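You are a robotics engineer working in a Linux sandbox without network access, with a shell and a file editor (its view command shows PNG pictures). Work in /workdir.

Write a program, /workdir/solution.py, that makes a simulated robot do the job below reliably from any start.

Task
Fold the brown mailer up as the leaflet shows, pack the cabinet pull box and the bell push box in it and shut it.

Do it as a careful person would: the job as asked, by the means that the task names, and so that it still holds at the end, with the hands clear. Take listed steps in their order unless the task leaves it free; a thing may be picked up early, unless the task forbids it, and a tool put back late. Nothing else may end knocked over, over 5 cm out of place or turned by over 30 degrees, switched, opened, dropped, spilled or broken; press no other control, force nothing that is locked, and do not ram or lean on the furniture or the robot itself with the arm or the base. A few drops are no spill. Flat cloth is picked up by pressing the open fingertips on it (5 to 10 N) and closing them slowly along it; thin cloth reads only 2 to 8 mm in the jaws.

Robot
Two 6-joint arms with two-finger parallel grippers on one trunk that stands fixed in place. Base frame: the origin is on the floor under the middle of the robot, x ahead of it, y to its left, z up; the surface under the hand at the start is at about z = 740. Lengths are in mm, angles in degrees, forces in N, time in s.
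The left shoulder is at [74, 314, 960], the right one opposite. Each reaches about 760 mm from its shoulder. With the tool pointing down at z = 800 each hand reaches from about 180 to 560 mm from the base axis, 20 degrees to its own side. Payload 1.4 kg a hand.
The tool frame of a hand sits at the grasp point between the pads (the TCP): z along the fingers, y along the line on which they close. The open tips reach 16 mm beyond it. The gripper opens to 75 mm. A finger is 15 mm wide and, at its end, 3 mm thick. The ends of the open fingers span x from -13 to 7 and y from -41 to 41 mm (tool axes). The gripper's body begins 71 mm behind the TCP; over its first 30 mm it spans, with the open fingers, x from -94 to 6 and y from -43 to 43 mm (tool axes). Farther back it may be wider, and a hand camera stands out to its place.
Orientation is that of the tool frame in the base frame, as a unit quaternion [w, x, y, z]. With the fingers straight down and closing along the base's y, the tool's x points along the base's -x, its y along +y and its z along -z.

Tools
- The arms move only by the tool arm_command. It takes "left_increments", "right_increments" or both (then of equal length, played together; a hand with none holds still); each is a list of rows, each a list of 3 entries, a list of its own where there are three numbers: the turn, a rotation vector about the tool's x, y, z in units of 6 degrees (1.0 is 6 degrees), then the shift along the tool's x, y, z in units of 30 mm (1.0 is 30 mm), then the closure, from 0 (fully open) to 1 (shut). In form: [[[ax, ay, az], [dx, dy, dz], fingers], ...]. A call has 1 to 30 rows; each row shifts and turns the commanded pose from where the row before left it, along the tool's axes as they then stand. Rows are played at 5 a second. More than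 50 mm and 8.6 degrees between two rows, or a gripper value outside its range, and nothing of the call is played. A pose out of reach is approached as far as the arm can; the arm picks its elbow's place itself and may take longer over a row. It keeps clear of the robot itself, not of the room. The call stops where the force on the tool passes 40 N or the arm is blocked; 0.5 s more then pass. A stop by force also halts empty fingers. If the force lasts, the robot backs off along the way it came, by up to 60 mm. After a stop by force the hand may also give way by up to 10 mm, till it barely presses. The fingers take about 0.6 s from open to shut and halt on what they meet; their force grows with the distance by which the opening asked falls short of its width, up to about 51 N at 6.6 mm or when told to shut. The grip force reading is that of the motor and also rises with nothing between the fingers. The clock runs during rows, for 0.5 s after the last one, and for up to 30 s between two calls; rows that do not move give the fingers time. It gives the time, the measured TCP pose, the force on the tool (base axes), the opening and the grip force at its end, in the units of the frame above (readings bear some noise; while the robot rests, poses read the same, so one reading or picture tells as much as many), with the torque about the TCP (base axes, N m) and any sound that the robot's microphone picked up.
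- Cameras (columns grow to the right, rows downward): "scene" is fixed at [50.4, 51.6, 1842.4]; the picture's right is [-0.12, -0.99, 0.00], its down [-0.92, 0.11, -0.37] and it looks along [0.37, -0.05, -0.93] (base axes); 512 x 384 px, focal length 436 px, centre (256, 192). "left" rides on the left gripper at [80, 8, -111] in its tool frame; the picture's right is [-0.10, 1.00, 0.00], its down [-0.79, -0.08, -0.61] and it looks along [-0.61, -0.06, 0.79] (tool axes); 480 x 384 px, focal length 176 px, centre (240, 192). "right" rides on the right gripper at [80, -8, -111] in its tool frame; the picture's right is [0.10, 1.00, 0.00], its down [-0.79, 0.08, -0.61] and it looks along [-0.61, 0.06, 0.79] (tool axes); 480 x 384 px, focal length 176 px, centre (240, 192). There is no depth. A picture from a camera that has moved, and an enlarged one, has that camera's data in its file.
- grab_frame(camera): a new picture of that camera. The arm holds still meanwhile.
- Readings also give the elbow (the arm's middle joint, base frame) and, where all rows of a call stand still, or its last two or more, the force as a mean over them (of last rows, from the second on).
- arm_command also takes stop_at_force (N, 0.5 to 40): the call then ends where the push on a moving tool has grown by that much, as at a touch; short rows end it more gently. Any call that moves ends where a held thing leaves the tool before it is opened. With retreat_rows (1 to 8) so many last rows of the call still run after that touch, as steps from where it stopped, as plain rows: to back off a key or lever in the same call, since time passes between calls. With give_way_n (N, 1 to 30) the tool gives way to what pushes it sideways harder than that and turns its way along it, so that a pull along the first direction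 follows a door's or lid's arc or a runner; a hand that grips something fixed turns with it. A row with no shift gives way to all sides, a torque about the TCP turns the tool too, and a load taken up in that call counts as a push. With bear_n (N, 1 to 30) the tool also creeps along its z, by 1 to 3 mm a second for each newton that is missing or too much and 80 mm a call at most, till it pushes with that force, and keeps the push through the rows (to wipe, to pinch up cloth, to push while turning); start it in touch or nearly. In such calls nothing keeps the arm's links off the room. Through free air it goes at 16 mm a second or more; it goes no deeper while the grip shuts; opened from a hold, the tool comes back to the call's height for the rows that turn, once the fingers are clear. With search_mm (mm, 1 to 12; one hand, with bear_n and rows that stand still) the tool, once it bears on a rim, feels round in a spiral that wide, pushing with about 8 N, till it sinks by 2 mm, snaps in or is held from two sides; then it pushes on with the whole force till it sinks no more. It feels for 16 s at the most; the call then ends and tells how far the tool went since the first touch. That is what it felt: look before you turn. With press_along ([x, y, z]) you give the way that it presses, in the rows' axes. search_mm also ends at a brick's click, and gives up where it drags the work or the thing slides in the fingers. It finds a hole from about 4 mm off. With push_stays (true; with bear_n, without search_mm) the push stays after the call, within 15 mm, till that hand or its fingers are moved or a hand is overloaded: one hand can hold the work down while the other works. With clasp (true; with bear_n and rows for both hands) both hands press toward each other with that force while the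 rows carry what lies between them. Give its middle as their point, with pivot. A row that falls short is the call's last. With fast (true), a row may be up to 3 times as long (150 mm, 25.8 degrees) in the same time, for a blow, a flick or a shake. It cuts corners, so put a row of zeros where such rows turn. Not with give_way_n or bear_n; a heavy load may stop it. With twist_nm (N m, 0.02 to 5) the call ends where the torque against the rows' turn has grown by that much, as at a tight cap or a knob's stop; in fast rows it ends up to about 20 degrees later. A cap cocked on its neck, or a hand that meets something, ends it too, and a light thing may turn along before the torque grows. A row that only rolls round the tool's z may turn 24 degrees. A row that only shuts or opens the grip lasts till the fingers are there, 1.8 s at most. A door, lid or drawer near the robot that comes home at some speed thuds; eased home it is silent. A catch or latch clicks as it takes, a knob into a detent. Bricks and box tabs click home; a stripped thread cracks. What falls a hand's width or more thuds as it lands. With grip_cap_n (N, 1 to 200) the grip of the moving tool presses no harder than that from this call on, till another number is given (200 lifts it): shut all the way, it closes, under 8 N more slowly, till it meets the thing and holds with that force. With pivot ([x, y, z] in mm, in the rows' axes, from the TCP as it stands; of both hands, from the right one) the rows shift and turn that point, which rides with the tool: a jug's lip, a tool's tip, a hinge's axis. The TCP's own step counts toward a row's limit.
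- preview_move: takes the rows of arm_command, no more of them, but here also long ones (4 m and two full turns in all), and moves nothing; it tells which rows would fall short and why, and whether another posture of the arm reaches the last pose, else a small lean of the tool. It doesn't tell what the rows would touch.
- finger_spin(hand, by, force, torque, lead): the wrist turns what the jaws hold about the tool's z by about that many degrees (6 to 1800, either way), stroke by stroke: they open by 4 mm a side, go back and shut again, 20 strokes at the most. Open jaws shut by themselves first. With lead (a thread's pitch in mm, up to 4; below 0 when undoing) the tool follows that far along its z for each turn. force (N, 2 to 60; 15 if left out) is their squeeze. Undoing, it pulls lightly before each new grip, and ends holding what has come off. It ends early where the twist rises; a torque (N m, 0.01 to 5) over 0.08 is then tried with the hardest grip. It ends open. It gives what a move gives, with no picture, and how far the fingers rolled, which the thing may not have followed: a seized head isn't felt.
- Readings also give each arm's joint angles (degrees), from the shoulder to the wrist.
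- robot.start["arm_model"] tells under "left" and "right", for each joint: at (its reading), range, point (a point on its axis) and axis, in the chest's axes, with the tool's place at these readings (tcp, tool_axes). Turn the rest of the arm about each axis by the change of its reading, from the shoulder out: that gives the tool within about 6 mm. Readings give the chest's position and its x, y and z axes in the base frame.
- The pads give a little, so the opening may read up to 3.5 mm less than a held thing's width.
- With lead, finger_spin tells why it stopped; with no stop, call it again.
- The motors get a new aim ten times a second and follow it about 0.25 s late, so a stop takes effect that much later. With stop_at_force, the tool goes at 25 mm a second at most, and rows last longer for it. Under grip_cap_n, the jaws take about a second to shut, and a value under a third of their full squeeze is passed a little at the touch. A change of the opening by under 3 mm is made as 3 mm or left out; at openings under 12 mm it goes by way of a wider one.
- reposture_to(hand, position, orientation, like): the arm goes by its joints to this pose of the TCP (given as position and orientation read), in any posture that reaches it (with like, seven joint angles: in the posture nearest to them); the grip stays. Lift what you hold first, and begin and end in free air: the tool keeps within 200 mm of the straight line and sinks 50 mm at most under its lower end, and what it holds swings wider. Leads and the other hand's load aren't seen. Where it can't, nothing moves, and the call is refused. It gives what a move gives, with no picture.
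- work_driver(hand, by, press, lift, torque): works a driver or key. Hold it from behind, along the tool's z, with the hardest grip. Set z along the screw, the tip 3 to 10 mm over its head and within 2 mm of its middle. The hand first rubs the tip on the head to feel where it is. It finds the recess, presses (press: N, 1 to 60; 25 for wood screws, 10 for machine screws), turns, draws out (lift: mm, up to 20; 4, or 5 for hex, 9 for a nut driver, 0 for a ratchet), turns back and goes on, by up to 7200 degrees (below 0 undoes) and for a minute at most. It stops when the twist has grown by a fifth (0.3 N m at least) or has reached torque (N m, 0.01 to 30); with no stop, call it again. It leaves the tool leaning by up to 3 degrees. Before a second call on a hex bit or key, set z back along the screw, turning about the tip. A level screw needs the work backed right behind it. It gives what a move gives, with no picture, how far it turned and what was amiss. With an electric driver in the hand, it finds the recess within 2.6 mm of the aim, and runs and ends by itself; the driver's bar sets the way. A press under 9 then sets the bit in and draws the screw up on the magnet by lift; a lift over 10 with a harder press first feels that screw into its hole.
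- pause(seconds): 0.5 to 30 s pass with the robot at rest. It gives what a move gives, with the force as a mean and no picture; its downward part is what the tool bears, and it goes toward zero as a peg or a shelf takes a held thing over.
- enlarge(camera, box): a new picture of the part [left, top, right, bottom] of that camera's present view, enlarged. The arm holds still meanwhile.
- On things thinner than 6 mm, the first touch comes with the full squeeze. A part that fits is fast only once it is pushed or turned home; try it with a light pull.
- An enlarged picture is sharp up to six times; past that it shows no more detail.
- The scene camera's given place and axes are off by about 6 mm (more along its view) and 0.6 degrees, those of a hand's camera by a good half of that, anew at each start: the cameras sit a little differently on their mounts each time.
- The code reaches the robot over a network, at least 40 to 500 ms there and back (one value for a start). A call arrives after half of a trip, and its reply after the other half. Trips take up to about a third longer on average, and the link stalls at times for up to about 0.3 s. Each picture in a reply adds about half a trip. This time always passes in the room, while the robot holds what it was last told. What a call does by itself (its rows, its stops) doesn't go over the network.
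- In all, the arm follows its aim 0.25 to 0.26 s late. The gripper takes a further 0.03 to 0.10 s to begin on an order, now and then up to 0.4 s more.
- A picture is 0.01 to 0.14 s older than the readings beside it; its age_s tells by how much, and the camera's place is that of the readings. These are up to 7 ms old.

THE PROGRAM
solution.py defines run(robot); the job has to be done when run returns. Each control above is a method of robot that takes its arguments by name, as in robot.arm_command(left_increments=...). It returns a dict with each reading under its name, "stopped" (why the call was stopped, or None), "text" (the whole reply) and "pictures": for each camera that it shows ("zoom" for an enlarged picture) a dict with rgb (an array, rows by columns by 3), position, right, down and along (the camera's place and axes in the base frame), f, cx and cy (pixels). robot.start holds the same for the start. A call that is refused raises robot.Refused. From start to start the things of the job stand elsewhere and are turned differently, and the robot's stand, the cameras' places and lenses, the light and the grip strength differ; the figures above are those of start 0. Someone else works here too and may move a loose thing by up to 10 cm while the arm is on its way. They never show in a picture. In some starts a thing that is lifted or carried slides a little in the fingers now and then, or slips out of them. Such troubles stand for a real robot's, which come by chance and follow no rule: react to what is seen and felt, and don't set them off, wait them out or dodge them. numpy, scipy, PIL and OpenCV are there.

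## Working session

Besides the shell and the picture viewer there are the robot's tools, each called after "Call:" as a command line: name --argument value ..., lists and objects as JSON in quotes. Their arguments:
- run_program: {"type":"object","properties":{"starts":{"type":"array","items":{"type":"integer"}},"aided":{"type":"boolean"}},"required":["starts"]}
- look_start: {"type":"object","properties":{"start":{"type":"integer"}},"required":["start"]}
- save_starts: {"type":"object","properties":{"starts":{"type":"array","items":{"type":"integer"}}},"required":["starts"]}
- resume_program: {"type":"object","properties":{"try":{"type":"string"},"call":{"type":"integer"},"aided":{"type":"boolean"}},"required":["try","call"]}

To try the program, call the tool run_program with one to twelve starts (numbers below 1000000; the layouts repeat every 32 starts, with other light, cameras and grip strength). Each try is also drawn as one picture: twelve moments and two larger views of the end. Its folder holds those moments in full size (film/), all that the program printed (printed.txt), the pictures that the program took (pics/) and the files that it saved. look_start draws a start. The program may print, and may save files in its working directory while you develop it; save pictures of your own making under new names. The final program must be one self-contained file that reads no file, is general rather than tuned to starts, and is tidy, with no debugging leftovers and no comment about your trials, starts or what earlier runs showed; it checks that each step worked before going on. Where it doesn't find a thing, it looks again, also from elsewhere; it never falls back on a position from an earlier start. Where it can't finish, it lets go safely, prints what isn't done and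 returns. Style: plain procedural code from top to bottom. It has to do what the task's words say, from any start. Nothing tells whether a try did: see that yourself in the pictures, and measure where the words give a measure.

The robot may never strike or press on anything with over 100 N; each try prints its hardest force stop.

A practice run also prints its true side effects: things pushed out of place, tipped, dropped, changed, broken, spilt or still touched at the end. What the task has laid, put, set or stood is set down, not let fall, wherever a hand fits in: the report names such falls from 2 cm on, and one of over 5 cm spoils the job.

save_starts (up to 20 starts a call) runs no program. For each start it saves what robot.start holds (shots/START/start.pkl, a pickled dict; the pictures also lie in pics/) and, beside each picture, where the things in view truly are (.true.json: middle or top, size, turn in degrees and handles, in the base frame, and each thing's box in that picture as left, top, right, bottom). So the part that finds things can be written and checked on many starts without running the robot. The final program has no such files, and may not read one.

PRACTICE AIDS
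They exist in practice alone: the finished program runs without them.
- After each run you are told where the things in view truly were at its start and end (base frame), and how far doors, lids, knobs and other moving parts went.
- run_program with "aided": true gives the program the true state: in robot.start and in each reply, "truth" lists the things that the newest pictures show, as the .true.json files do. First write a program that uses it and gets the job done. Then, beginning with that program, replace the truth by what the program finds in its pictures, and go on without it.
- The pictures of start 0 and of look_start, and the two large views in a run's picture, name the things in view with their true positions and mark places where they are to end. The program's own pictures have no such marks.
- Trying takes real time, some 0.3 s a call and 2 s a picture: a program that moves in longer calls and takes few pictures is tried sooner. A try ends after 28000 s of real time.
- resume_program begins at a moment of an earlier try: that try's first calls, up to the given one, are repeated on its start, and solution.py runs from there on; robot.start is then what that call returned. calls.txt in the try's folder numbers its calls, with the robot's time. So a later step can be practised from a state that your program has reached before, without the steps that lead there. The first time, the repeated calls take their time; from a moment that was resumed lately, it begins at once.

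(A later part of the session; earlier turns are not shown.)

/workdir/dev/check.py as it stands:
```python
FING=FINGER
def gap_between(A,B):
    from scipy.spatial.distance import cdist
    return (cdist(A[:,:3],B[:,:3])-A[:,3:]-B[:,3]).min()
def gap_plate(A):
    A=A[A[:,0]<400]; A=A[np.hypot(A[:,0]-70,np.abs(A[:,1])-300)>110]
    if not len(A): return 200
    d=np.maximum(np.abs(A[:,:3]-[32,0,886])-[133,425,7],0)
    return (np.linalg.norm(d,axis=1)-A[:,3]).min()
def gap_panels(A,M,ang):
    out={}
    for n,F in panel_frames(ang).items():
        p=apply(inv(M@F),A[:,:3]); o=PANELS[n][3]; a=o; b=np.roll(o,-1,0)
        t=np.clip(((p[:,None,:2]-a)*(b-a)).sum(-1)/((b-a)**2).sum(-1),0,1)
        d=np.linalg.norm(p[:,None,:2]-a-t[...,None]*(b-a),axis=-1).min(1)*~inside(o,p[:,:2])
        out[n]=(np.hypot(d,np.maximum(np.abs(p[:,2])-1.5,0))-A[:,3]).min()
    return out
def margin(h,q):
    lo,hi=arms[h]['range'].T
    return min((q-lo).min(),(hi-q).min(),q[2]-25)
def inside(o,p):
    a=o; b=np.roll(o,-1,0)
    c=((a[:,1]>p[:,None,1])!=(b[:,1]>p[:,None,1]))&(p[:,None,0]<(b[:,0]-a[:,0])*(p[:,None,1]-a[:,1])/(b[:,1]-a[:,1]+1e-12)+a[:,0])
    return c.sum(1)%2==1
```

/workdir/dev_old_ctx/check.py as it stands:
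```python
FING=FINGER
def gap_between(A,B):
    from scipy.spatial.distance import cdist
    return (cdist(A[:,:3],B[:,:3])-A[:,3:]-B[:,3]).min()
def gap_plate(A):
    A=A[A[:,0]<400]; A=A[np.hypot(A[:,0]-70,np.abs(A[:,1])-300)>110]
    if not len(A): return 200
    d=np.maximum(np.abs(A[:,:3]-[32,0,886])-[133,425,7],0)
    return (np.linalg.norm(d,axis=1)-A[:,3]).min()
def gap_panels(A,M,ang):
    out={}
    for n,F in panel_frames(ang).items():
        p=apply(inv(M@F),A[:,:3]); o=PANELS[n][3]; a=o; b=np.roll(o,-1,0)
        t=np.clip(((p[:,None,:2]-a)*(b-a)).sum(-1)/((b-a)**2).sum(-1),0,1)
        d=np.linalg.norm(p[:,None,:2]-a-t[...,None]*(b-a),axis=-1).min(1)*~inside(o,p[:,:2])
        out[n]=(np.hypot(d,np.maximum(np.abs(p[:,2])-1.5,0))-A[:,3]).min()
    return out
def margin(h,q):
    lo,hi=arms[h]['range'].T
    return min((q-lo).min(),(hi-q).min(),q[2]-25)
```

```bash
cd /workdir; for s in 49 44; do echo == $s; grep -v "head pan" runs/057_start$s/trace.txt | grep -A34 "roll the right side in" | head -40 | cut -c1-190; done
```

```text
== 49
[roll the right side in @478 t=895 cpu=36]
    . pinch l tip=-89,44,45 err=-0,-2,-1 F=-2,1,-0 g=2 429,18,742,-89,0 back=57 front=85.7 LBE=99 LFE=98 LO=31 LW=-3 RBE=98 RFE=100
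    . upright l tip=-95,21,28 err=-0,-4,-4 F=2,-0,8 g=2 429,18,742,-89,0 back=87.6 front=85.7 LFE=98 LO=31 LW=-3 RBE=98 RFE=100
    . roll [38.  2.  2.] r tip=190,-20,77 err=-3,2,3 F=3,-3,-3 g=31 429,18,742,-89,0 back=87.7 front=85.7 LFE=98 LO=31 LW=-3 RFE=100 RO=42
    . roll [62.  4.  3.] r tip=149,-22,106 err=-2,-0,1 F=4,-2,-2 g=49 427,19,742,-90,0 back=87.8 LFE=98 LO=31 LW=-3 RFE=100 RI=3 RO=64 RT=3
    . roll [80.  5.  4.] r tip=112,-23,114 err=-2,-1,1 F=2,-2,1 g=64 423,22,742,-93,0 LFE=98 LO=31 LW=-3 RBE=98 RFE=100 RI=4 RO=80 RT=4
    . roll [90. 14.  9.] r tip=81,-28,105 err=-4,-6,-4 F=1,-3,3 g=71 412,31,742,-100,0 back=87.8 LBE=100 LFE=98 LO=31 LW=-3 RBE=98 RFE=100 RI=4 RT=5
    . roll [90. 42.  8.] r tip=74,-22,92 err=8,0,-7 F=-4,-7,6 g=74 412,35,742,-100,0 back=87.9 LBE=101 LFE=98 LO=31 LW=-3 RBE=98 RFE=100 RI=9 RT=12 RW=-6
    . roll [90. 72.  8.] r tip=65,-11,86 err=10,11,7 F=-6,-10,9 g=74 415,40,742,-98,0 back=87.9 LBE=101 LFE=98 LO=31 LW=-3 RBE=100 RFE=100 RI=12 RT=26 RW=-8
    . roll [89. 97. 14.] r tip=58,-3,66 err=4,19,10 F=-0,-2,4 g=58 417,42,741,-97,0 back=88.0 LBE=101 LFE=98 LO=31 RBE=101 RFE=100 RI=10 RW=-8
    . roll [88. 98. 38.] r tip=51,-2,59 err=-9,20,21 F=-5,-2,8 g=45 417,42,741,-97,0 back=88.0 LBE=101 LFE=98 LO=31 RBE=99 RFE=98 RI=25 RW=-3
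  >> stopped in row 5 (right hand): the held thing left the tool; the commanded pose is now the measured one
    . roll [87. 97. 56.] r tip=64,-9,35 err=-5,13,7 F=-3,-0,2 g=35 425,34,741,-92,0 back=87.9 LBE=95 LFE=98 LO=31 LW=-3 RI=68
    . roll [87. 95. 68.] r tip=61,-10,36 err=-16,12,9 F=-3,-2,1 g=26 424,33,741,-92,0 back=87.8 LBE=95 LFE=98 LO=31 LW=-3 RI=64
  >> heard: click, click
  >> stopped in row 5 (right hand): the held thing left the tool; the commanded pose is now the measured one
    . squeeze r tip=85,-10,19 err=-10,8,6 F=3,6,-0 g=9 425,29,741,-91,0 back=87.8 LFE=98 LO=31 LW=-3 RI=99 RT=81
    . seat r tip=98,-15,67 err=3,-7,-4 F=1,1,16 g=5 425,29,741,-91,0 LFE=98 LO=31 LW=-3
look #90 0.78 428,24,-93 back=88.4 front=88.8 LBE=96 LFE=98 LO=30 LW=-3 RBE=90 RFE=90 RI=90 RO=89 RT=87
[roll the left side in @532 t=988 cpu=39]
    . pinch r tip=54,-61,43 err=-1,1,1 F=-1,-1,0 g=2 430,27,742,-92,0 back=88.1 front=88.6 LFE=98 LO=30
    . lean r tip=52,-65,39 err=-3,-2,-3 F=2,1,18 g=2 430,19,742,-89,0 back=88.1 front=89.0 LFE=98 LO=30
    . roll [36.  2.  2.] l tip=-194,-22,70 err=1,-0,0 F=3,3,-3 g=31 430,19,742,-89,0 back=88.1 front=89.0 LFE=98 LO=39
    . roll [62.  4.  3.] l tip=-150,-24,105 err=1,-2,-1 F=4,3,-3 g=49 430,19,742,-89,0 front=89.0 LFE=98 LI=3 LO=65 LT=3 LW=-3
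    . roll [80.  5.  4.] l tip=-113,-24,112 err=1,-2,-0 F=4,2,-2 g=64 430,19,742,-89,0 front=89.0 LFE=98 LI=4 LO=82 LT=4 LW=-3
    . roll [90. 14.  9.] l tip=-83,-29,105 err=1,-7,-5 F=-1,4,3 g=73 430,19,742,-89,0 front=89.0 LBE=94 LFE=98 LI=12 LT=15 LW=-3
    . roll [90. 42.  8.] l tip=-66,-28,92 err=0,-6,-7 F=0,3,4 g=74 430,18,742,-89,0 front=88.8 LBE=94 LFE=98 LI=13 LT=43 LW=-3
    . roll [90. 72.  8.] l tip=-57,-27,70 err=-2,-5,-9 F=-4,2,4 g=74 430,18,742,-89,0 front=88.8 LBE=94 LFE=98 LI=12 LT=76 LW=-3
    . roll [89. 97. 14.] l tip=-59,-25,50 err=-5,-3,-6 F=0,1,-0 g=58 430,18,742,-89,0 front=88.8 LBE=94 LFE=97 LI=18 LT=99 LW=-3
    . roll [88. 98. 38.] l tip=-65,-24,35 err=-5,-2,-3 F=-4,1,3 g=45 430,18,742,-89,0 back=88.1 front=88.8 LFE=94 LI=40 LT=99
    . roll [87. 97. 56.] l tip=-70,-22,29 err=-1,0,1 F=-5,2,2 g=34 430,18,742,-89,0 back=88.1 front=88.8 LI=50 LT=99
    . roll [87. 95. 68.] l tip=-74,-22,27 err=3,0,1 F=-4,3,1 g=26 430,18,742,-89,0 back=88.1 front=88.8 LI=60 LT=99
  >> heard: click, click
  >> stopped in row 5 (left hand): the held thing left the tool; the commanded pose is now the measured one
    . squeeze l tip=-96,-15,16 err=-1,3,3 F=1,-2,-1 g=9 431,17,742,-90,0 back=89.0 front=88.7 LI=99 LT=81
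== 44
[roll the right side in @467 t=852 cpu=33]
   glance right 194 284 [4.9 0.4]
    . pinch r tip=56,-66,41 err=1,0,-0 F=-2,0,3 g=2 434,6,742,-90,0 back=57 front=84.0 LBE=98 LFE=99 LO=31 RBE=96 RO=31
    . lean r tip=56,-64,40 err=1,-1,-2 F=-4,-2,13 g=2 434,6,742,-90,0 back=57 front=87.2 LBE=98 LFE=99 LO=31 RBE=96 RO=31
look #89 0.85 435,13,-90 back=57 front=87.0 LBE=98 LFE=98 LO=31 LW=-3 RBE=96 RFE=92 RO=31
    . pinch l tip=-91,47,46 err=-2,1,1 F=0,-0,-0 g=2 435,5,742,-90,0 back=57 front=87.2 LBE=98 LFE=99 LO=31 LW=-4 RBE=96
    . upright l tip=-97,18,29 err=-2,-6,-2 F=4,-3,4 g=2 437,3,742,-86,0 back=87.4 front=87.2 LBE=86 LFE=99 LO=31 LW=-4 RBE=96
    . roll [37.  2.  2.] r tip=192,-23,74 err=-2,-1,2 F=4,-2,-4 g=31 437,3,742,-86,0 back=87.4 front=87.2 LBE=86 LFE=99 LO=31 LW=-4 RO=43
    . roll [62.  4.  3.] r tip=149,-25,107 err=-2,-3,2 F=3,-3,-2 g=49 435,4,742,-86,0 back=87.9 LBE=86 LFE=99 LO=31 LW=-4 RI=3 RO=67 RT=4
    . roll [80.  5.  4.] r tip=111,-26,115 err=-3,-4,2 F=3,-2,-1 g=65 424,11,742,-93,0 LFE=99 LO=31 LW=-4 RBE=96 RI=4 RO=80 RT=4
    . roll [90. 14.  9.] r tip=80,-32,105 err=-5,-10,-5 F=0,-3,3 g=73 414,20,742,-100,0 back=87.5 LBE=100 LFE=99 LO=31 LW=-4 RBE=96 RI=5 RT=6
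    . roll [90. 42.  8.] r tip=73,-25,92 err=7,-3,-7 F=-4,-7,5 g=73 412,26,742,-101,0 back=87.6 LBE=102 LFE=99 LO=31 LW=-4 RBE=96 RI=8 RT=11 RW=-5
    . roll [90. 72.  8.] r tip=64,-15,84 err=9,7,5 F=-6,-9,8 g=73 414,31,742,-99,0 back=87.6 LBE=102 LFE=99 LO=31 LW=-4 RBE=96 RFE=94 RI=11 RT=25 RW=-10
    . roll [89. 97. 14.] r tip=56,-8,65 err=2,14,9 F=-1,-2,3 g=58 417,33,741,-98,0 back=87.6 LBE=101 LFE=99 LO=31 RBE=96 RI=9 RW=-8
    . roll [88. 98. 38.] r tip=51,-7,59 err=-9,15,21 F=-5,-2,10 g=44 417,33,742,-98,0 back=87.6 LBE=101 LFE=99 LO=31 RBE=96 RI=20 RT=97 RW=-4
  >> stopped in row 5 (right hand): the held thing left the tool; the commanded pose is now the measured one
    . roll [87. 97. 56.] r tip=65,5,46 err=-4,27,18 F=-4,-4,5 g=34 425,26,741,-92,0 back=87.5 LBE=96 LFE=99 LO=31 RI=63 RT=98
  >> stopped in row 4 (right hand): the held thing left the tool; the commanded pose is now the measured one
    . roll [87. 95. 68.] r tip=65,-3,38 err=-12,19,11 F=-1,-0,3 g=26 434,17,741,-87,0 front=87.2 LFE=99 LO=31 LW=-4 RI=58 RT=97
    . squeeze r tip=88,-8,21 err=-7,10,8 F=4,4,3 g=9 434,15,742,-87,0 front=87.1 LFE=99 LO=31 LW=-4 RI=109 RT=71
    . draw 6 r tip=95,-19,22 err=-0,-1,2 F=1,1,12 g=9 433,14,741,-87,0 back=86.8 LFE=99 LO=31 LW=-4 RI=108 RT=72
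  >> heard: click, click
    . draw 11 r tip=95,-20,21 err=0,-2,1 F=0,0,15 g=9 433,14,741,-87,0 back=86.8 LFE=99 LO=31 LW=-4 RI=100 RT=80
    . seat r tip=95,-16,68 err=-0,-8,-3 F=0,0,16 g=4 433,14,741,-87,0 LFE=99 LO=31 LW=-4 RI=94 RT=86 RW=17
look #92 0.78 439,18,-87 back=88.5 front=88.5 LBE=90 LFE=99 LO=29 LW=-5 lid=-5 RBE=90 RFE=89 RI=90 RO=89 RT=85 RW=5  ## TRUE 437,8,741,-88,0 d=1 RW:17
[roll the left side in @541 t=972 cpu=36]
   glance right 166 256 [4.4 0.2]
    . pinch r tip=54,-62,42 err=-1,0,-0 F=-2,-1,-0 g=2 440,8,742,-88,0 back=87.6 front=88.4 LFE=99 LO=30 lid=-4 RW=17
    . lean r tip=56,-61,39 err=1,2,-3 F=1,0,18 g=2 436,0,743,-91,1 back=87.6 front=88.5 LFE=99 LO=30 lid=-4 RW=17
    . roll [35.  2.  2.] l tip=-194,-22,75 err=2,0,5 F=2,2,-4 g=29 436,0,743,-91,1 back=87.7 front=88.5 LFE=99 LO=40
    . roll [62.  4.  3.] l tip=-150,-24,108 err=1,-2,3 F=5,3,-3 g=49 436,0,743,-91,1 front=88.5 LFE=99 LI=3 LO=64 LT=3 LW=-4
    . roll [80.  5.  4.] l tip=-112,-24,115 err=3,-2,2 F=4,3,-3 g=64 436,0,743,-91,1 front=88.5 LFE=99 LI=4 LO=82 LT=5 LW=-4
    . roll [90. 14.  9.] l tip=-82,-29,110 err=3,-7,1 F=1,4,3 g=71 436,0,742,-91,1 front=88.5 LFE=99 LI=11 LT=13 LW=-4
    . roll [90. 42.  8.] l tip=-66,-28,99 err=1,-6,0 F=1,3,5 g=74 436,0,742,-91,1 front=88.4 LFE=99 LI=13 LT=35 LW=-4
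    . roll [90. 72.  8.] l tip=-54,-26,79 err=1,-4,0 F=-4,2,4 g=74 436,0,742,-91,0 front=87.7 LFE=99 LI=13 LT=64 LW=-4
```

```bash
cd /workdir; for s in 1 2 19 30; do echo == $s; grep -v "head pan" runs/056_start$s/trace.txt | grep -A19 -m1 "roll the right side in" | cut -c1-170; done; grep -v "head pan" runs/056_start19/trace.txt | grep -B4 -A3 "was blocked; the" | cut -c1-170 | head -30
```

```text
== 1
[roll the right side in @442 t=935 cpu=56]
    . pinch l tip=-91,45,43 err=-1,-1,-3 F=5,-3,0 g=2 429,19,742,-88,0 back=56 LBE=97 LFE=95 LO=32 LW=-4 RBE=99 RFE=100
    . upright l tip=-95,17,25 err=-0,-6,-5 F=5,-1,14 g=2 427,18,744,-88,1 LFE=95 LO=32 LW=-4 RBE=99 RFE=100
    . roll [39.0, 2.0, 2.0] r tip=187,-23,79 err=-4,-1,3 F=4,-2,-3 g=31 426,18,743,-89,1 LFE=95 LO=32 LW=-4 RFE=100 RO=43
    . roll [62.0, 4.0, 3.0] r tip=147,-25,104 err=-4,-3,-1 F=4,-2,-3 g=49 425,18,743,-89,1 LFE=95 LO=32 LW=-4 RFE=100 RO=66 RT=3
    . roll [80.0, 5.0, 4.0] r tip=109,-26,113 err=-5,-4,0 F=4,-2,-2 g=64 425,18,743,-89,1 LFE=95 LO=32 LW=-4 RBE=99 RFE=100 RI=3 RO=84 RT=4
    . roll [90.0, 14.0, 9.0] r tip=81,-29,106 err=-3,-7,-4 F=0,-4,5 g=70 425,18,743,-89,1 LFE=95 LO=32 LW=-4 RBE=99 RFE=100 RI=13 RT=17
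    . roll [90.0, 42.0, 8.0] r tip=65,-30,92 err=-1,-8,-7 F=-2,-3,5 g=74 424,18,742,-89,0 LFE=95 LO=32 LW=-4 RBE=99 RFE=100 RI=13 RT=44
    . roll [90.0, 72.0, 8.0] r tip=54,-27,70 err=-0,-5,-9 F=-4,-1,5 g=74 424,18,742,-89,0 LFE=95 LO=32 LW=-4 RBE=99 RFE=100 RI=12 RT=77
    . roll [89.0, 97.0, 14.0] r tip=56,-25,52 err=2,-3,-3 F=-0,0,0 g=57 424,19,742,-88,0 LFE=95 LO=32 LW=-4 RBE=99 RFE=100 RI=19
    . roll [88.0, 98.0, 38.0] r tip=62,-23,35 err=2,-1,-3 F=-4,-2,3 g=45 424,19,742,-88,0 LFE=95 LO=32 LW=-4 RI=38 RT=98
    . roll [87.0, 97.0, 56.0] r tip=69,-23,29 err=0,-1,0 F=-4,-3,3 g=33 424,19,742,-88,0 LFE=95 LO=32 LW=-4 RI=52 RT=98
    . roll [87.0, 95.0, 68.0] r tip=75,-23,26 err=-2,-1,-0 F=-6,-5,1 g=25 424,19,742,-88,0 LFE=95 LO=32 LW=-4 RI=62 RT=98
    . squeeze r tip=95,-17,16 err=0,1,3 F=3,3,2 g=8 424,21,741,-88,0 LFE=95 LO=32 LW=-4 RI=110 RT=70
    . draw 6 r tip=95,-20,17 err=0,-2,-3 F=-0,1,8 g=9 424,21,741,-88,0 LFE=95 LO=32 LW=-4 RI=109 RT=71
  >> heard: click, click
    . draw 11 r tip=96,-21,16 err=1,-3,-4 F=-1,1,12 g=9 424,21,741,-88,0 LFE=95 LO=32 LW=-4 RI=100 RT=80
    . seat r tip=98,-15,68 err=3,-7,-3 F=1,2,17 g=3 424,21,741,-88,0 LFE=95 LO=32 LW=-4
look #87 0.78 432,15,-89 back=88 front=91 LBE=91 LFE=96 LO=31 LW=-4 RBE=90 RFE=175 RI=92 RO=89 RT=84  ## TRUE 424,20,741,-88,0 d=1 RFE:90
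[roll the left side in @493 t=1033 cpu=60]
== 2
[roll the right side in @425 t=787 cpu=47]
    . pinch l tip=-89,46,48 err=1,-0,2 F=-6,4,0 g=2 428,5,742,-89,0 back=57 LBE=97 LFE=99 LO=32 LW=-4 RBE=96
    . upright l tip=-95,18,27 err=-0,-5,-2 F=-1,-1,15 g=2 428,4,742,-88,0 LFE=99 LO=32 LW=-4 RBE=96
    . roll [37.0, 2.0, 2.0] r tip=189,-26,75 err=-5,-4,3 F=4,-2,-4 g=31 428,4,742,-89,0 LFE=99 LO=32 LW=-4 RO=43
    . roll [62.0, 4.0, 3.0] r tip=145,-28,105 err=-5,-6,-0 F=4,-3,-3 g=49 427,5,742,-89,0 LFE=99 LO=32 LW=-4 RI=3 RO=66 RT=4
    . roll [80.0, 5.0, 4.0] r tip=109,-29,112 err=-6,-7,-1 F=3,-1,-2 g=64 427,5,742,-89,0 LFE=99 LO=32 LW=-4 RBE=96 RI=4 RO=84 RT=5
    . roll [90.0, 14.0, 9.0] r tip=78,-33,107 err=-6,-11,-2 F=1,-4,3 g=73 427,5,742,-89,0 LFE=99 LO=32 LW=-4 RBE=96 RI=13 RT=16
    . roll [90.0, 42.0, 8.0] r tip=62,-33,96 err=-4,-11,-3 F=-3,-4,6 g=74 427,5,741,-89,0 LFE=99 LO=32 LW=-4 RBE=96 RI=13 RT=40
    . roll [90.0, 72.0, 8.0] r tip=53,-31,74 err=-2,-9,-5 F=-5,-1,3 g=73 427,5,741,-89,0 LFE=99 LO=32 LW=-4 RBE=96 RI=13 RT=71
    . roll [89.0, 97.0, 14.0] r tip=58,-29,48 err=4,-7,-8 F=-1,0,0 g=58 427,5,741,-89,0 LFE=99 LO=32 LW=-4 RBE=96 RI=20 RT=99
    . roll [88.0, 98.0, 38.0] r tip=63,-28,35 err=3,-6,-2 F=-5,-1,4 g=45 427,5,741,-89,0 LFE=99 LO=32 LW=-4 RBE=96 RI=40 RT=99
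    . roll [87.0, 97.0, 56.0] r tip=68,-26,29 err=-1,-4,1 F=-6,-3,3 g=34 427,5,741,-89,0 LFE=99 LO=32 LW=-4 RBE=94 RI=50 RT=98
    . roll [87.0, 95.0, 68.0] r tip=73,-27,27 err=-4,-5,0 F=-5,-5,1 g=24 427,5,741,-89,0 LFE=99 LO=32 LW=-4 RI=62 RT=98
  >> stopped in row 5 (right hand): the held thing left the tool; the commanded pose is now the measured one
    . squeeze r tip=94,-20,18 err=-1,-2,5 F=5,4,3 g=9 428,6,741,-89,0 LFE=99 LO=32 LW=-4 RI=110 RT=70
    . draw 6 r tip=94,-21,19 err=-1,-3,-1 F=1,0,10 g=9 428,6,741,-89,0 LFE=100 LO=32 LW=-4 RI=110 RT=70
    . draw 11 r tip=94,-22,18 err=-1,-4,-2 F=-0,-1,11 g=9 428,6,741,-89,0 LFE=100 LO=32 LW=-4 RI=102 RT=78
  >> heard: click, click
    . draw 15 r tip=94,-22,17 err=-1,-4,-3 F=-1,-1,17 g=9 428,6,741,-89,0 LFE=100 LO=32 LW=-4 RI=100 RT=80
    . seat r tip=97,-15,68 err=2,-7,-3 F=1,3,16 g=4 428,6,741,-89,0 LFE=100 LO=32 LW=-4
== 19
[roll the right side in @504 t=953 cpu=76]
   glance right 194 297 [4.2 0.4]
    . pinch r tip=55,-60,41 err=-0,0,-1 F=1,1,4 g=2 433,2,742,-91,0 back=57 LBE=96 LFE=100 LO=32 RBE=99 RFE=97 RO=31
look #89 0.76 431,52,-106 back=58 front=93 LBE=97 LFE=99 LO=32 LW=-5 RBE=100 RFE=97 RO=31
[roll the right side in @517 t=974 cpu=77]
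    . pinch l tip=-91,46,44 err=-1,0,-1 F=4,-2,1 g=2 430,46,742,-108,0 back=58 LBE=97 LFE=100 LO=32 LW=-4 RBE=99 RFE=97
  >> stopped in row 14 (left hand): the arm was blocked; the commanded pose is now the measured one
   HITCH stopped in row 14 (left hand): the arm was blocked; the commanded pose is now the measured one
look #92 0.76 429,52,-107 back=73 front=92 LBE=93 LFE=97 LO=32 LW=-4 RBE=98 RFE=96 RO=31  ## TRUE 430,46,741,-108,0 d=9 
[roll the right side in @538 t=1005 cpu=79]
    . pinch l tip=-92,34,39 err=1,0,-1 F=5,-1,0 g=2 430,46,741,-107,0 back=74 LFE=98 LO=32 LW=-4 RBE=99 RFE=97
    . upright l tip=-93,17,21 err=2,-6,-8 F=3,-2,19 g=2 430,46,742,-107,0 LFE=98 LO=32 LW=-4 RBE=99 RFE=97
   !! route right -2 106 14
    . roll [37.0, 2.0, 2.0] r tip=193,-23,79 err=-1,-1,6 F=-0,-1,-5 g=31 430,46,742,-108,0 LFE=98 LO=32 LW=-4 RFE=97 RO=42
    . roll [62.0, 4.0, 3.0] r tip=148,-21,111 err=-3,1,5 F=-1,-2,-4 g=49 429,46,742,-108,0 LFE=98 LO=32 LW=-4 RFE=97 RI=3 RO=66 RT=4
    . roll [80.0, 5.0, 4.0] r tip=113,-23,115 err=-1,-1,3 F=-3,-3,2 g=65 429,46,742,-108,0 LFE=98 LO=32 LW=-4 RBE=99 RFE=97 RI=4 RO=82 RT=5
    . roll [90.0, 14.0, 9.0] r tip=83,-27,106 err=-1,-5,-4 F=-4,-5,3 g=71 429,46,742,-108,0 LFE=98 LO=32 LW=-4 RBE=99 RFE=97 RI=12 RT=15
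    . roll [90.0, 42.0, 8.0] r tip=67,-27,93 err=1,-5,-6 F=-2,-3,4 g=74 429,46,741,-108,0 LFE=98 LO=32 LW=-4 RBE=99 RFE=97 RI=13 RT=42
    . roll [90.0, 72.0, 8.0] r tip=57,-26,73 err=3,-4,-6 F=-2,-4,5 g=74 429,46,741,-108,0 LFE=98 LO=32 LW=-4 RBE=99 RFE=97 RI=21 RT=66
    . roll [89.0, 97.0, 14.0] r tip=57,-22,53 err=3,-0,-2 F=0,1,2 g=58 429,46,741,-108,0 LFE=98 LO=32 LW=-4 RBE=99 RFE=97 RI=47 RT=69
== 30
[roll the right side in @444 t=920 cpu=58]
    . pinch l tip=-89,41,43 err=-0,-1,-1 F=-0,1,0 g=2 423,4,742,-89,0 back=63 LBE=99 LFE=94 LO=33 LW=-4 RBE=98 RFE=100 RO=33
    . upright l tip=-97,18,23 err=-2,-5,-6 F=4,-1,16 g=2 422,3,743,-89,1 LFE=94 LO=33 LW=-4 RBE=98 RFE=100 RO=33
    . roll [39.0, 2.0, 2.0] r tip=186,-26,78 err=-6,-4,2 F=3,-2,-3 g=31 421,3,742,-89,0 LFE=94 LO=33 LW=-4 RBE=98 RFE=100 RO=43
    . roll [62.0, 4.0, 3.0] r tip=148,-26,106 err=-3,-4,0 F=3,-3,-3 g=49 421,3,742,-89,0 LFE=94 LO=33 LW=-4 RBE=98 RFE=100 RO=65 RT=3
    . roll [80.0, 5.0, 4.0] r tip=111,-26,113 err=-3,-4,1 F=4,-2,-2 g=64 421,3,742,-89,0 LFE=94 LO=33 LW=-4 RBE=98 RFE=100 RI=4 RO=83 RT=4
    . roll [90.0, 14.0, 9.0] r tip=81,-31,105 err=-4,-9,-4 F=-0,-4,4 g=73 421,3,742,-89,0 LFE=94 LO=33 LW=-4 RBE=98 RFE=100 RI=13 RT=16
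    . roll [90.0, 42.0, 8.0] r tip=65,-31,93 err=-2,-9,-6 F=0,-2,4 g=73 421,4,742,-89,0 LFE=94 LO=33 LW=-4 RBE=98 RFE=100 RI=13 RT=43
    . roll [90.0, 72.0, 8.0] r tip=55,-29,74 err=0,-7,-5 F=-5,-2,5 g=73 421,4,741,-89,0 LFE=94 LO=33 LW=-4 RBE=98 RFE=100 RI=18 RT=66
    . roll [89.0, 97.0, 14.0] r tip=57,-23,50 err=3,-1,-5 F=-0,0,-0 g=57 421,4,741,-89,0 LFE=94 LO=33 LW=-4 RBE=98 RFE=100 RI=49 RT=71
    . roll [88.0, 98.0, 38.0] r tip=63,-23,34 err=3,-1,-3 F=-4,-1,3 g=45 421,4,741,-89,0 LFE=94 LO=33 LW=-4 RBE=97 RFE=99 RI=71 RT=72
    . roll [87.0, 97.0, 56.0] r tip=68,-23,28 err=-1,-1,0 F=-4,-1,2 g=34 421,4,741,-89,0 LFE=94 LO=33 LW=-4 RBE=95 RFE=96 RI=80 RT=72
    . roll [87.0, 95.0, 68.0] r tip=73,-23,26 err=-4,-1,0 F=-4,-3,1 g=24 421,4,742,-89,0 LFE=94 LO=33 LW=-4 RT=72
    . squeeze r tip=94,-17,12 err=-1,1,-1 F=3,4,1 g=8 421,5,741,-89,0 LFE=94 LO=33 LW=-4 RI=111 RT=69
    . draw 6 r tip=95,-20,20 err=0,-2,-0 F=-0,-1,10 g=9 421,5,741,-89,0 LFE=94 LO=33 LW=-4 RI=114 RT=66
    . draw 11 r tip=95,-20,19 err=0,-2,-1 F=0,0,14 g=9 421,5,741,-89,0 LFE=94 LO=33 LW=-4 RI=114 RT=66
    . draw 15 r tip=96,-21,14 err=1,-3,-6 F=0,0,15 g=9 421,5,741,-89,0 LFE=94 LO=33 LW=-4 RI=113 RT=67
    . draw 19 r tip=96,-23,7 err=1,-5,-13 F=1,1,15 g=9 421,5,741,-89,0 LFE=94 LO=33 LW=-4 RI=112 RT=68
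    . seat r tip=99,-14,68 err=4,-6,-3 F=0,1,17 g=4 420,5,741,-89,0 LFE=94 LO=33 LW=-4 RI=75 RO=50 RT=44
look #86 0.72 429,7,-89 back=75 front=92 LBE=93 LFE=95 LO=32 LW=-4 RBE=88 RFE=89 RI=62 RO=49 RT=48
    . pinch r tip=55,-60,41 err=-0,0,-1 F=1,1,4 g=2 433,2,742,-91,0 back=57 LBE=96 LFE=100 LO=32 RBE=99 RFE=97 RO=31
look #89 0.76 431,52,-106 back=58 front=93 LBE=97 LFE=99 LO=32 LW=-5 RBE=100 RFE=97 RO=31
[roll the right side in @517 t=974 cpu=77]
    . pinch l tip=-91,46,44 err=-1,0,-1 F=4,-2,1 g=2 430,46,742,-108,0 back=58 LBE=97 LFE=100 LO=32 LW=-4 RBE=99 RFE=97
  >> stopped in row 14 (left hand): the arm was blocked; the commanded pose is now the measured one
   HITCH stopped in row 14 (left hand): the arm was blocked; the commanded pose is now the measured one
look #92 0.76 429,52,-107 back=73 front=92 LBE=93 LFE=97 LO=32 LW=-4 RBE=98 RFE=96 RO=31  ## TRUE 430,46,741,-108,0 d=9 
[roll the right side in @538 t=1005 cpu=79]
    . pinch l tip=-92,34,39 err=1,0,-1 F=5,-1,0 g=2 430,46,741,-107,0 back=74 LFE=98 LO=32 LW=-4 RBE=99 RFE=97
--
   HITCH the right side won't close
look #98 0.71 419,59,-110 back=74 front=93 LBE=93 LFE=99 LO=31 LW=-6 RBE=99 RFE=97 RI=67 RO=49 RT=30
[roll the right side in @627 t=1158 cpu=88]
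    . pinch l tip=-93,35,39 err=-0,1,-0 F=0,0,4 g=2 420,54,742,-111,0 back=73 LFE=99 LO=32 LW=-4 RBE=99 RFE=97
  >> stopped in row 8 (left hand): the arm was blocked; the commanded pose is now the measured one
   HITCH stopped in row 8 (left hand): the arm was blocked; the commanded pose is now the measured one
look #101 0.72 419,59,-110 back=74 front=93 LBE=93 LFE=99 LO=31 LW=-6 RBE=98 RFE=98 RI=70 RO=49 RT=26
[roll the right side in @645 t=1186 cpu=90]
    . pinch l tip=-92,33,39 err=0,-0,-0 F=-5,3,1 g=2 420,53,741,-111,0 back=74 LFE=99 LO=32 LW=-4 RBE=99 RFE=97
```

```bash
cd /workdir; for s in 40 56; do grep -v "head pan" runs/057_start$s/trace.txt | grep -B4 -A2 "HITCH.*was blocked" | cut -c1-170; echo; done; grep -v "head pan" runs/055_start12/trace.txt | head -6 | cut -c1-200; cat dry.py | head -80
```

```text
    . pressed r tip=52,-8,20 err=2,6,3 F=-3,-3,17 g=0 424,170,741,-51,0 front=161.0 LFE=-78 RFE=-78
look #62 0.87 417,181,-49 front=95.1 LFE=-44 LW=19 RFE=-43
[raise the back wall @216 t=428 cpu=23]
  >> stopped in row 7 (right hand): the arm was blocked (hand on something outside); the commanded pose is now the measured one
   HITCH stopped in row 7 (right hand): the arm was blocked (hand on something outside); the commanded pose is now the measured one
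look #65 0.87 417,177,-49 front=95.1 LFE=-44 LW=19 RFE=-43
[raise the back wall @232 t=451 cpu=24]
--
    . squeeze r tip=75,-9,66 err=-20,9,53 F=-7,-1,21 g=6 444,68,741,-110,0 back=88.2 LBE=95 LFE=98 LO=27 LW=-3 RI=131 RT=33 RW=-17
    . draw 6 r tip=95,-20,64 err=-0,-2,44 F=-4,-1,29 g=7 444,68,741,-110,0 back=88.2 LBE=95 LFE=98 LO=27 LW=-3 RI=127 RT=41 RW=-17
    . draw 11 r tip=98,-21,59 err=3,-3,39 F=-5,-2,32 g=7 444,68,741,-110,0 back=88.2 LBE=95 LFE=98 LO=27 LW=-3 RI=127 RT=41 RW=-17
  >> stopped in row 4 (right hand): the arm was blocked; the commanded pose is now the measured one
   HITCH stopped in row 4 (right hand): the arm was blocked; the commanded pose is now the measured one
look #115 0.77 440,85,-109 back=75 front=86.4 LBE=96 LFE=98 LO=27 LW=-4 RBE=87 RFE=90 RI=72 RO=50 RT=29 RW=-17
[roll the right side in @720 t=1299 cpu=100]

look #65 0.89 446,137,-43 front=86.9 LFE=-15 LW=18 RFE=-12
[raise the back wall @252 t=546 cpu=26]
   glance right 176 185 [9.8 0.2]
  >> stopped in row 4 (right hand): the arm was blocked (hand on something outside); the commanded pose is now the measured one
   HITCH stopped in row 4 (right hand): the arm was blocked (hand on something outside); the commanded pose is now the measured one
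look #68 0.91 449,138,-43 front=83.2 LFE=-14 LW=18 RFE=-12
[raise the back wall @269 t=575 cpu=27]

[roll the right side in @480 t=933 cpu=1]
    . pinch l tip=-94,48,46 err=-0,1,-0 F=2,-1,-0 g=2 434,-1,742,-90,0 back=56 LI=18 LW=-5
  >> stopped in row 14 (left hand): the arm was blocked; the commanded pose is now the measured one
   HITCH stopped in row 14 (left hand): the arm was blocked; the commanded pose is now the measured one
look #1 0.80 436,8,-89 back=74 front=92 LBE=90 LFE=94 LI=18 LW=-5 RBE=91 RFE=91 RI=19
[roll the right side in @501 t=966 cpu=3]
# kinematic dry run of solution.py with perception stubbed out: dry.py START [-v]
import sys,pickle,runpy,numpy as np,os,json,glob
from scipy.spatial.transform import Rotation as R
st=pickle.load(open(f'/workdir/shots/{sys.argv[1]}/start.pkl','rb')); TR={}
for f in glob.glob(f'/workdir/shots/{sys.argv[1]}/pics/*.true.json'):
    for t in json.load(open(f))['things']: TR[t['name']]=t
os.makedirs(f'/tmp/dry{sys.argv[1]}',exist_ok=True); os.chdir(f'/tmp/dry{sys.argv[1]}')
G=runpy.run_path('/workdir/solution.py',init_globals={'NO_TRACE':1}); g=G['run'].__globals__
exec(open('/workdir/dev/check.py').read(),g)
W=g['world']; TH=g['things']; H=g['HANDS']; step=['']
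class Robot:
    class Refused(Exception): pass
    start=st
    def __init__(s):
        s.s={k:v for k,v in st.items() if k not in('pictures','arm_model')}; s.T={}; s.n=0; s.held={h:0 for h in H}
        for h in H:
            w,x,y,z=st[h+'_orientation']; s.T[h]=g['pose'](R.from_quat([x,y,z,w]).as_matrix(),st[h+'_position'])
    def arm_command(s,**k):
        worst=[999]*5; n=max(len(k.get(h+'_increments') or []) for h in H)
        if not hasattr(s,'q'): s.q={h:g['read_joints'](h) for h in H}; s.gap={h:75 for h in H}
        TT=dict(s.T); hit={}
        for i in range(n):
            for h in H:
                if k.get(h+'_increments'):
                    a,d,f=k[h+'_increments'][i]; TT[h]=TT[h]@g['twist'](np.r_[np.array(d)*30,np.array(a)*6]); s.q[h]=g['inverse'](h,TT[h],s.q[h],False)[0]; s.gap[h]=75*(1-f)
            if i%3==0 or i==n-1:
                B={h:g['arm_balls'](h,s.q[h],s.gap[h]) for h in H}
                for h in H:
                    if k.get(h+'_increments'):
                        A=g['arm_balls'](h,s.q[h]-g['arms'][h]['lean'],s.gap[h])
                        for nm,v in TH.items():
                            if nm in('foot','face') or g['in_mailer'](nm) is None and 'aside' not in step[0] and 'pack' not in step[0]: hit[h[0]+':'+nm[:4]]=min(g['gap_to_block'](A,*v).min()-5,hit.get(h[0]+':'+nm[:4],99))
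                        A=A[:len(g['FINGER'])*2+len(g['BODY'])]; A=A[A[:,3]>0]
                        for nm,v in g['gap_panels'](A,W['M'],g['folds']).items(): hit[h[0]+':'+nm]=min(v,hit.get(h[0]+':'+nm,99))
                worst=np.minimum(worst,[g['gap_between'](B['left'],B['right']),min(map(g['gap_plate'],B.values())),g['margin']('left',s.q['left']),g['margin']('right',s.q['right']),999])
        s.n+=1
        hit={k:round(v) for k,v in hit.items() if v<0}
        fn=[f.function for f in __import__('inspect').stack(0)[2:9] if f.function not in('send','move','reach_for','f','<lambda>','see_to','do_job','run','<module>')]
        if hit: print('  !!',step[0],fn,hit)
        if worst[0]<0 or worst[1]<10 or min(worst[2:])<2: print('  !!',step[0],fn,'arms,plate,jl,jr',np.round(worst[:4]),s.q['left'].round() if worst[2]<2 else '',s.q['right'].round() if worst[3]<2 else '')
        for h in H:
            rows=k.get(h+'_increments')
            if not rows: continue
            assert len(rows)<=30
            for a,d,f in rows:
                assert np.linalg.norm(a)*6<=8.6 and np.linalg.norm(d)*30<=50 and 0<=f<=1,(a,d,f)
                s.T[h]=s.T[h]@g['twist'](np.r_[np.array(d)*30,np.array(a)*6])
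            if 'grip_cap_n' in k: s.held[h]={12:66,15:48,10:8,200:8}[k['grip_cap_n']]
            if f<1: s.held[h]=0
            q=g['arms'][h]['q']; T=g['forward'](h,q)[0]
            x,y,z,w=R.from_matrix(T[:3,:3]).as_quat(); s.s[h+'_orientation']=[w,x,y,z]; s.s[h+'_position']=list(T[:3,3]); s.s[h+'_joint angles']=list(np.insert(q,2,0)); s.s[h+'_finger_gap']=max(75*(1-f),s.held[h])
        s.s['t']=round(s.s['t']+n*.2+.7,1); return dict(s.s,pictures={},stopped=None,text='',heard='click, click' if k.get('grip_cap_n')==10 else None)
    def resume(s,S):
        s.s=dict(S['last']); s.T={h:S['arms'][h]['sent'] for h in H}; s.q={h:S['arms'][h]['q'] for h in H}; s.gap={h:75*(1-S['arms'][h]['grip']) for h in H}
    def reposture_to(s,**k): return dict(s.s)
    def pause(s,seconds): s.s['t']+=seconds; return dict(s.s)
tp=g['table_pose']; TRUE={n:tp(*TR[n]['centre'][:2],TR[n]['yaw'],750) for n in g['ITEMS']}
def mark(n):
    step[0]=n
    if '-v' in sys.argv: print('[',n,round(g['last']['t']))
def look(hands=H):
    for turn in (0,35)[:3-len(hands)]: g['swing']({h:g['look_pose'](h,145+turn) for h in hands},grip=0,rest=2)
    return []
def fit_item(views,name,T,reach): TH[name]=(TRUE[name],g['ITEMS'][name][1]); return True
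real={k:g[k] for k in('release','drag','find_leaflet','slide_bell_box','pick','drag_blank')}
def pick(hand,name,*a):
    T=real['pick'](hand,name,*a); TRUE['in hand']=(name,g['inv'](T)@TRUE[name]); return T
def release(hand,gap):
    n,D=TRUE['in hand']; P=g['aim'](hand)@D; TRUE[n]=tp(*P[:2,3],g['yaw_of'](P),750); real['release'](hand,gap)
def drag(tracks,force,check):
    real['drag'](tracks,force,check)
    if len(tracks)==1:
        for h,t in tracks.items():
            n=[n for n in g['ITEMS'] if g['hand_for'](n)==h][0]; TRUE[n]=g['shifted'](TRUE[n],t[-1]-t[0])
    else:
        a,b=tracks.values(); ang=lambda v:np.degrees(np.arctan2(v[1],v[0])); Rz=g['rot'](g['UP'],ang(a[-1]-b[-1])-ang(a[0]-b[0])); W['M']=g['pose'](Rz,a[-1]-Rz@a[0])@W['M']
def slide(end):
    real['slide_bell_box'](end); n='bell push box'; TRUE[n]=W['M']@g['twist']([5,end,10,0,0,0]); fit_item(0,n,0,0)
def take_stock():
    m=TR['brown mailer']; W['M']=tp(*m['centre'][:2],m['yaw'])
```

```bash
cd /workdir; grep -h "\. under" runs/05[67]*/trace.txt | awk '{print $2,$3,$4,$5,$6,$8,$9,$10,$11,$12,$13,$14,$15,$16}' | cut -c1-130
```

```text
under r tip=66,-119,1 err=1,-2,0 F=-2,-3,3 410,113,741,-53,0 front=21       
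under r tip=222,-31,-2 err=4,-1,-3 F=2,-5,-3 428,17,757,-88,13 back=55 front=79 LBE=96 LFE=95 RBE=99 RFE=101  
under l tip=-221,-33,-2 err=-3,-3,-3 F=3,4,-2 428,16,757,-88,13 back=56 front=80 LBE=96 LFE=95 RBE=99 RFE=100 RO=33 
under r tip=67,-121,-0 err=2,-4,-1 F=-3,-3,5 422,103,741,-53,0 front=20 LW=20      
under r tip=220,-37,1 err=2,-7,-0 F=-0,-2,3 431,54,756,-107,13 back=56 front=80 LBE=96 LFE=100 RBE=99 RFE=97  
under l tip=-223,-29,-1 err=-5,1,-2 F=5,6,-3 429,1,756,-91,12 back=56 front=81 LBE=96 LFE=100 RBE=99 RFE=97 RO=32 
under r tip=64,-121,-0 err=-1,-4,-1 F=-2,-2,-0 410,108,741,-57,0 front=18       
under r tip=219,-34,-2 err=1,-4,-3 F=3,-6,-3 426,8,756,-89,13 back=55 front=80 LBE=96 LFE=99 RBE=96   
under l tip=-221,-30,-2 err=-3,-0,-3 F=3,6,-2 425,5,756,-89,12 back=56 front=80 LBE=96 LFE=99 RBE=96 RO=32  
under r tip=64,-124,0 err=-1,-7,-1 F=-8,-9,9 408,124,741,-55,0 front=16 LW=20      
under r tip=222,-32,-1 err=4,-2,-2 F=4,-5,-2 424,7,757,-89,13 back=62 front=80 LBE=98 LFE=94 RBE=98 RFE=100  
under l tip=-221,-37,-0 err=-3,-7,-1 F=4,5,-2 422,5,756,-89,13 back=62 front=80 LBE=98 LFE=94 RBE=98 RFE=100 RO=33 
under r tip=65,-120,-1 err=-0,-3,-2 F=-4,-3,-2 406,102,741,-59,0 front=19 LW=19      
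under r tip=220,-36,-2 err=2,-6,-3 F=4,-4,-3 420,7,757,-90,12 back=56 front=77 LBE=96 LFE=98 RFE=98   
under l tip=-222,-33,-2 err=-4,-3,-3 F=3,4,-2 420,2,757,-90,14 back=57 front=73 LBE=96 LFE=98 RFE=98 RO=32  
under r tip=65,-126,0 err=0,-9,-1 F=-8,-10,8 424,170,741,-51,0 front=15 LW=18      
under r tip=221,-34,-0 err=3,-4,-1 F=-0,-4,3 436,53,757,-109,13 back=53 front=75 LBE=96 LFE=99 RBE=98 RFE=98  
under l tip=-222,-34,1 err=-4,-4,0 F=4,6,-1 430,-3,757,-92,13 back=56 front=73 LBE=96 LFE=99 RBE=98 RFE=98 RO=31 
under r tip=65,-126,-0 err=-0,-9,-1 F=-8,-10,9 419,96,741,-53,0 front=16 LW=20      
under r tip=220,-35,-2 err=2,-5,-3 F=3,-4,-3 427,10,756,-90,12 back=54 front=74 LBE=98 LFE=100 RBE=96   
under l tip=-221,-34,-0 err=-3,-4,-1 F=4,5,-2 427,6,758,-91,15 back=56 front=70 LBE=98 LFE=100 RBE=96 RO=32  
under r tip=67,-121,0 err=2,-4,-1 F=-6,-8,7 415,111,741,-53,0 front=19 LW=18      
under r tip=221,-31,0 err=3,-1,-1 F=4,-4,-4 424,18,758,-89,14 back=56 front=74 LBE=99 LFE=98 RBE=98 RFE=100  
under l tip=-220,-34,-1 err=-2,-4,-2 F=4,4,-2 425,15,756,-90,14 back=57 front=74 LBE=99 LFE=98 RBE=98 RFE=100 RO=32 
under r tip=65,-131,0 err=-0,-14,-1 F=-10,-16,13 427,117,741,-57,0 front=9 LW=18      
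under r tip=69,-128,-1 err=4,-11,-2 F=-9,-14,11 443,131,741,-48,0 front=12 LW=18      
under r tip=220,-32,0 err=2,-2,-1 F=5,-4,-4 441,17,756,-90,13 back=56 front=74 LFE=95 RBE=98 RFE=97   
under l tip=-222,-33,-1 err=-4,-3,-2 F=4,5,-1 434,9,756,-90,12 back=56 front=75 LFE=95 RBE=98 RFE=97 RO=31  
under r tip=65,-121,-0 err=-0,-4,-1 F=-6,-6,7 430,142,741,-58,0 front=17 LW=19      
under r tip=220,-33,-1 err=2,-3,-2 F=3,-6,-2 413,9,757,-89,14 back=58 front=75 LBE=96 LFE=98 RBE=98 RFE=101  
under l tip=-220,-33,-1 err=-2,-3,-2 F=4,5,-2 413,4,757,-89,14 back=59 front=73 LBE=96 LFE=98 RBE=97 RFE=101 RO=32 
under r tip=65,-125,-3 err=-0,-8,-4 F=-7,-8,7 420,111,741,-57,0 front=13 LW=19      
under r tip=222,-34,-1 err=4,-4,-2 F=0,-4,2 417,62,759,-106,15 back=57 front=72 LBE=99 LFE=96 RBE=97 RFE=101  
under l tip=-219,-35,-2 err=-1,-5,-3 F=3,4,-3 414,8,758,-90,15 back=67 front=70 LBE=99 LFE=96 RBE=97 RFE=101 RO=31 
```

```bash
cd /workdir; grep -v "head pan" runs/057_start56/trace.txt | sed -n 28,78p | cut -c1-150
```

```text
    bell true [ 346. -428.  750.] 0.0 0 in box [396. -26.   8.] err [-3.  1.  0.] 0
look #28 0.98 326,-32,-84 
[move the blank within reach @77 t=162 cpu=14]
   drag [369. 112.] -59 [-120.   92.] [135.   0.] -5
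   glance right 159 184 [4.9 0.4]
look #31 0.95 374,105,-62 
[move the blank within reach @91 t=185 cpu=15]
   drag [410. 110.] -56 [-120.   92.] [120. -92.] -30
look #34 0.96 414,113,-57 
[calibrate the arms @105 t=206 cpu=16]
   calibration [7, 7] [0.5 0.6 0.9 0.3 0.3 0.4 0.6 0.6 0.6 0.9 0.6 0.6 0.7 0.6] [array([-0.6,  0.4, -0.2,  1.4, -2.4, -4. ]), array([-1.4,  0.7,  0.1,
look #50 0.97 416,113,-57 
[lift the wing @138 t=292 cpu=21]
    . touch l tip=-118,190,1 err=-3,-5,0 F=2,-1,10 g=69 421,114,742,-57,0 
    . edge l tip=-126,184,-5 err=-11,-10,-4 F=1,-2,19 g=56 421,116,742,-57,0 
    . prised l tip=-107,188,19 err=-4,-7,-7 F=-4,4,16 g=53 421,116,742,-57,0 LW=47
look #53 0.96 416,116,-57 LW=18
[raise the front wall @157 t=336 cpu=22]
    . touch l tip=-17,-95,4 err=8,1,6 F=-0,3,15 g=75 422,116,742,-57,0 
    . edge l tip=-19,-109,-0 err=6,-14,2 F=-2,3,26 g=37 422,116,742,-57,0 
   HITCH the edge of the front was missed
look #56 0.96 419,117,-57 LW=18
[raise the front wall @177 t=377 cpu=23]
   glance left 102 105 [4. 0.]
    . touch l tip=-26,-96,2 err=-1,-1,4 F=0,1,13 g=74 425,117,742,-57,0 
    . edge l tip=-28,-101,-0 err=-4,-6,2 F=0,2,23 g=68 424,116,742,-57,0 
    . prised l tip=-27,-75,13 err=-2,8,-15 F=-3,0,13 g=38 426,117,742,-57,0 front=11
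look #59 0.96 421,118,-57 front=11 LW=18
[raise the front wall @196 t=419 cpu=23]
   glance left 115 118 [4.8 0. ]
   !! route right -4 106 25
    . under r tip=65,-131,0 err=-0,-14,-1 F=-10,-16,13 g=0 427,117,741,-57,0 front=9 LW=18
    . 25 r tip=66,-130,5 err=4,-17,-14 F=-5,-8,-3 g=0 427,117,741,-57,0 front=11 LW=18
    . 45 r tip=65,-123,13 err=7,-21,-21 F=-6,-11,-3 g=0 428,121,741,-56,0 front=18 LW=18
    . 65 r tip=66,-110,16 err=12,-24,-25 F=-8,-11,-1 g=0 435,132,741,-53,0 front=19 LW=18
    . 90 r tip=71,-86,27 err=21,-19,-14 F=-11,-16,5 g=0 445,143,741,-49,0 front=31
    . 115 r tip=73,-93,11 err=23,-45,-29 F=-14,-15,5 g=0 445,143,741,-49,0 front=16
    . 140 r tip=73,-96,-0 err=23,-67,-34 F=-13,-16,8 g=0 446,143,741,-48,0 front=5
    . pressed r tip=72,-98,-4 err=22,-84,-21 F=-5,-13,23 g=0 446,143,741,-48,0 front=4
look #62 0.96 438,131,-48 front=13 LW=18
[raise the front wall @224 t=483 cpu=25]
    . under r tip=69,-128,-1 err=4,-11,-2 F=-9,-14,11 g=0 443,131,741,-48,0 front=12 LW=18
    . 25 r tip=70,-127,3 err=8,-14,-16 F=-5,-8,-2 g=0 443,131,741,-48,0 front=13 LW=18
    . 45 r tip=71,-112,20 err=13,-10,-14 F=-5,-10,-2 g=0 446,136,741,-46,0 front=29 LW=18
    . 65 r tip=72,-73,44 err=18,13,4 F=-5,-6,2 g=0 450,141,741,-43,0 front=66
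    . 90 r tip=60,-44,49 err=10,22,8 F=-8,-6,2 g=0 450,141,741,-43,0 front=99.7
    . 115 r tip=58,-35,42 err=8,13,1 F=-10,-7,3 g=0 450,141,741,-43,0 front=112.6
    . 140 r tip=57,-20,31 err=7,9,-2 F=-9,-7,3 g=0 450,141,741,-43,0 front=134.4
    . pressed r tip=55,-15,19 err=5,-1,2 F=-2,-3,16 g=0 450,141,741,-43,0 front=147.9 LFE=-31 RFE=-31
look #65 0.89 446,137,-43 front=86.9 LFE=-15 LW=18 RFE=-12
[raise the back wall @252 t=546 cpu=26]
```

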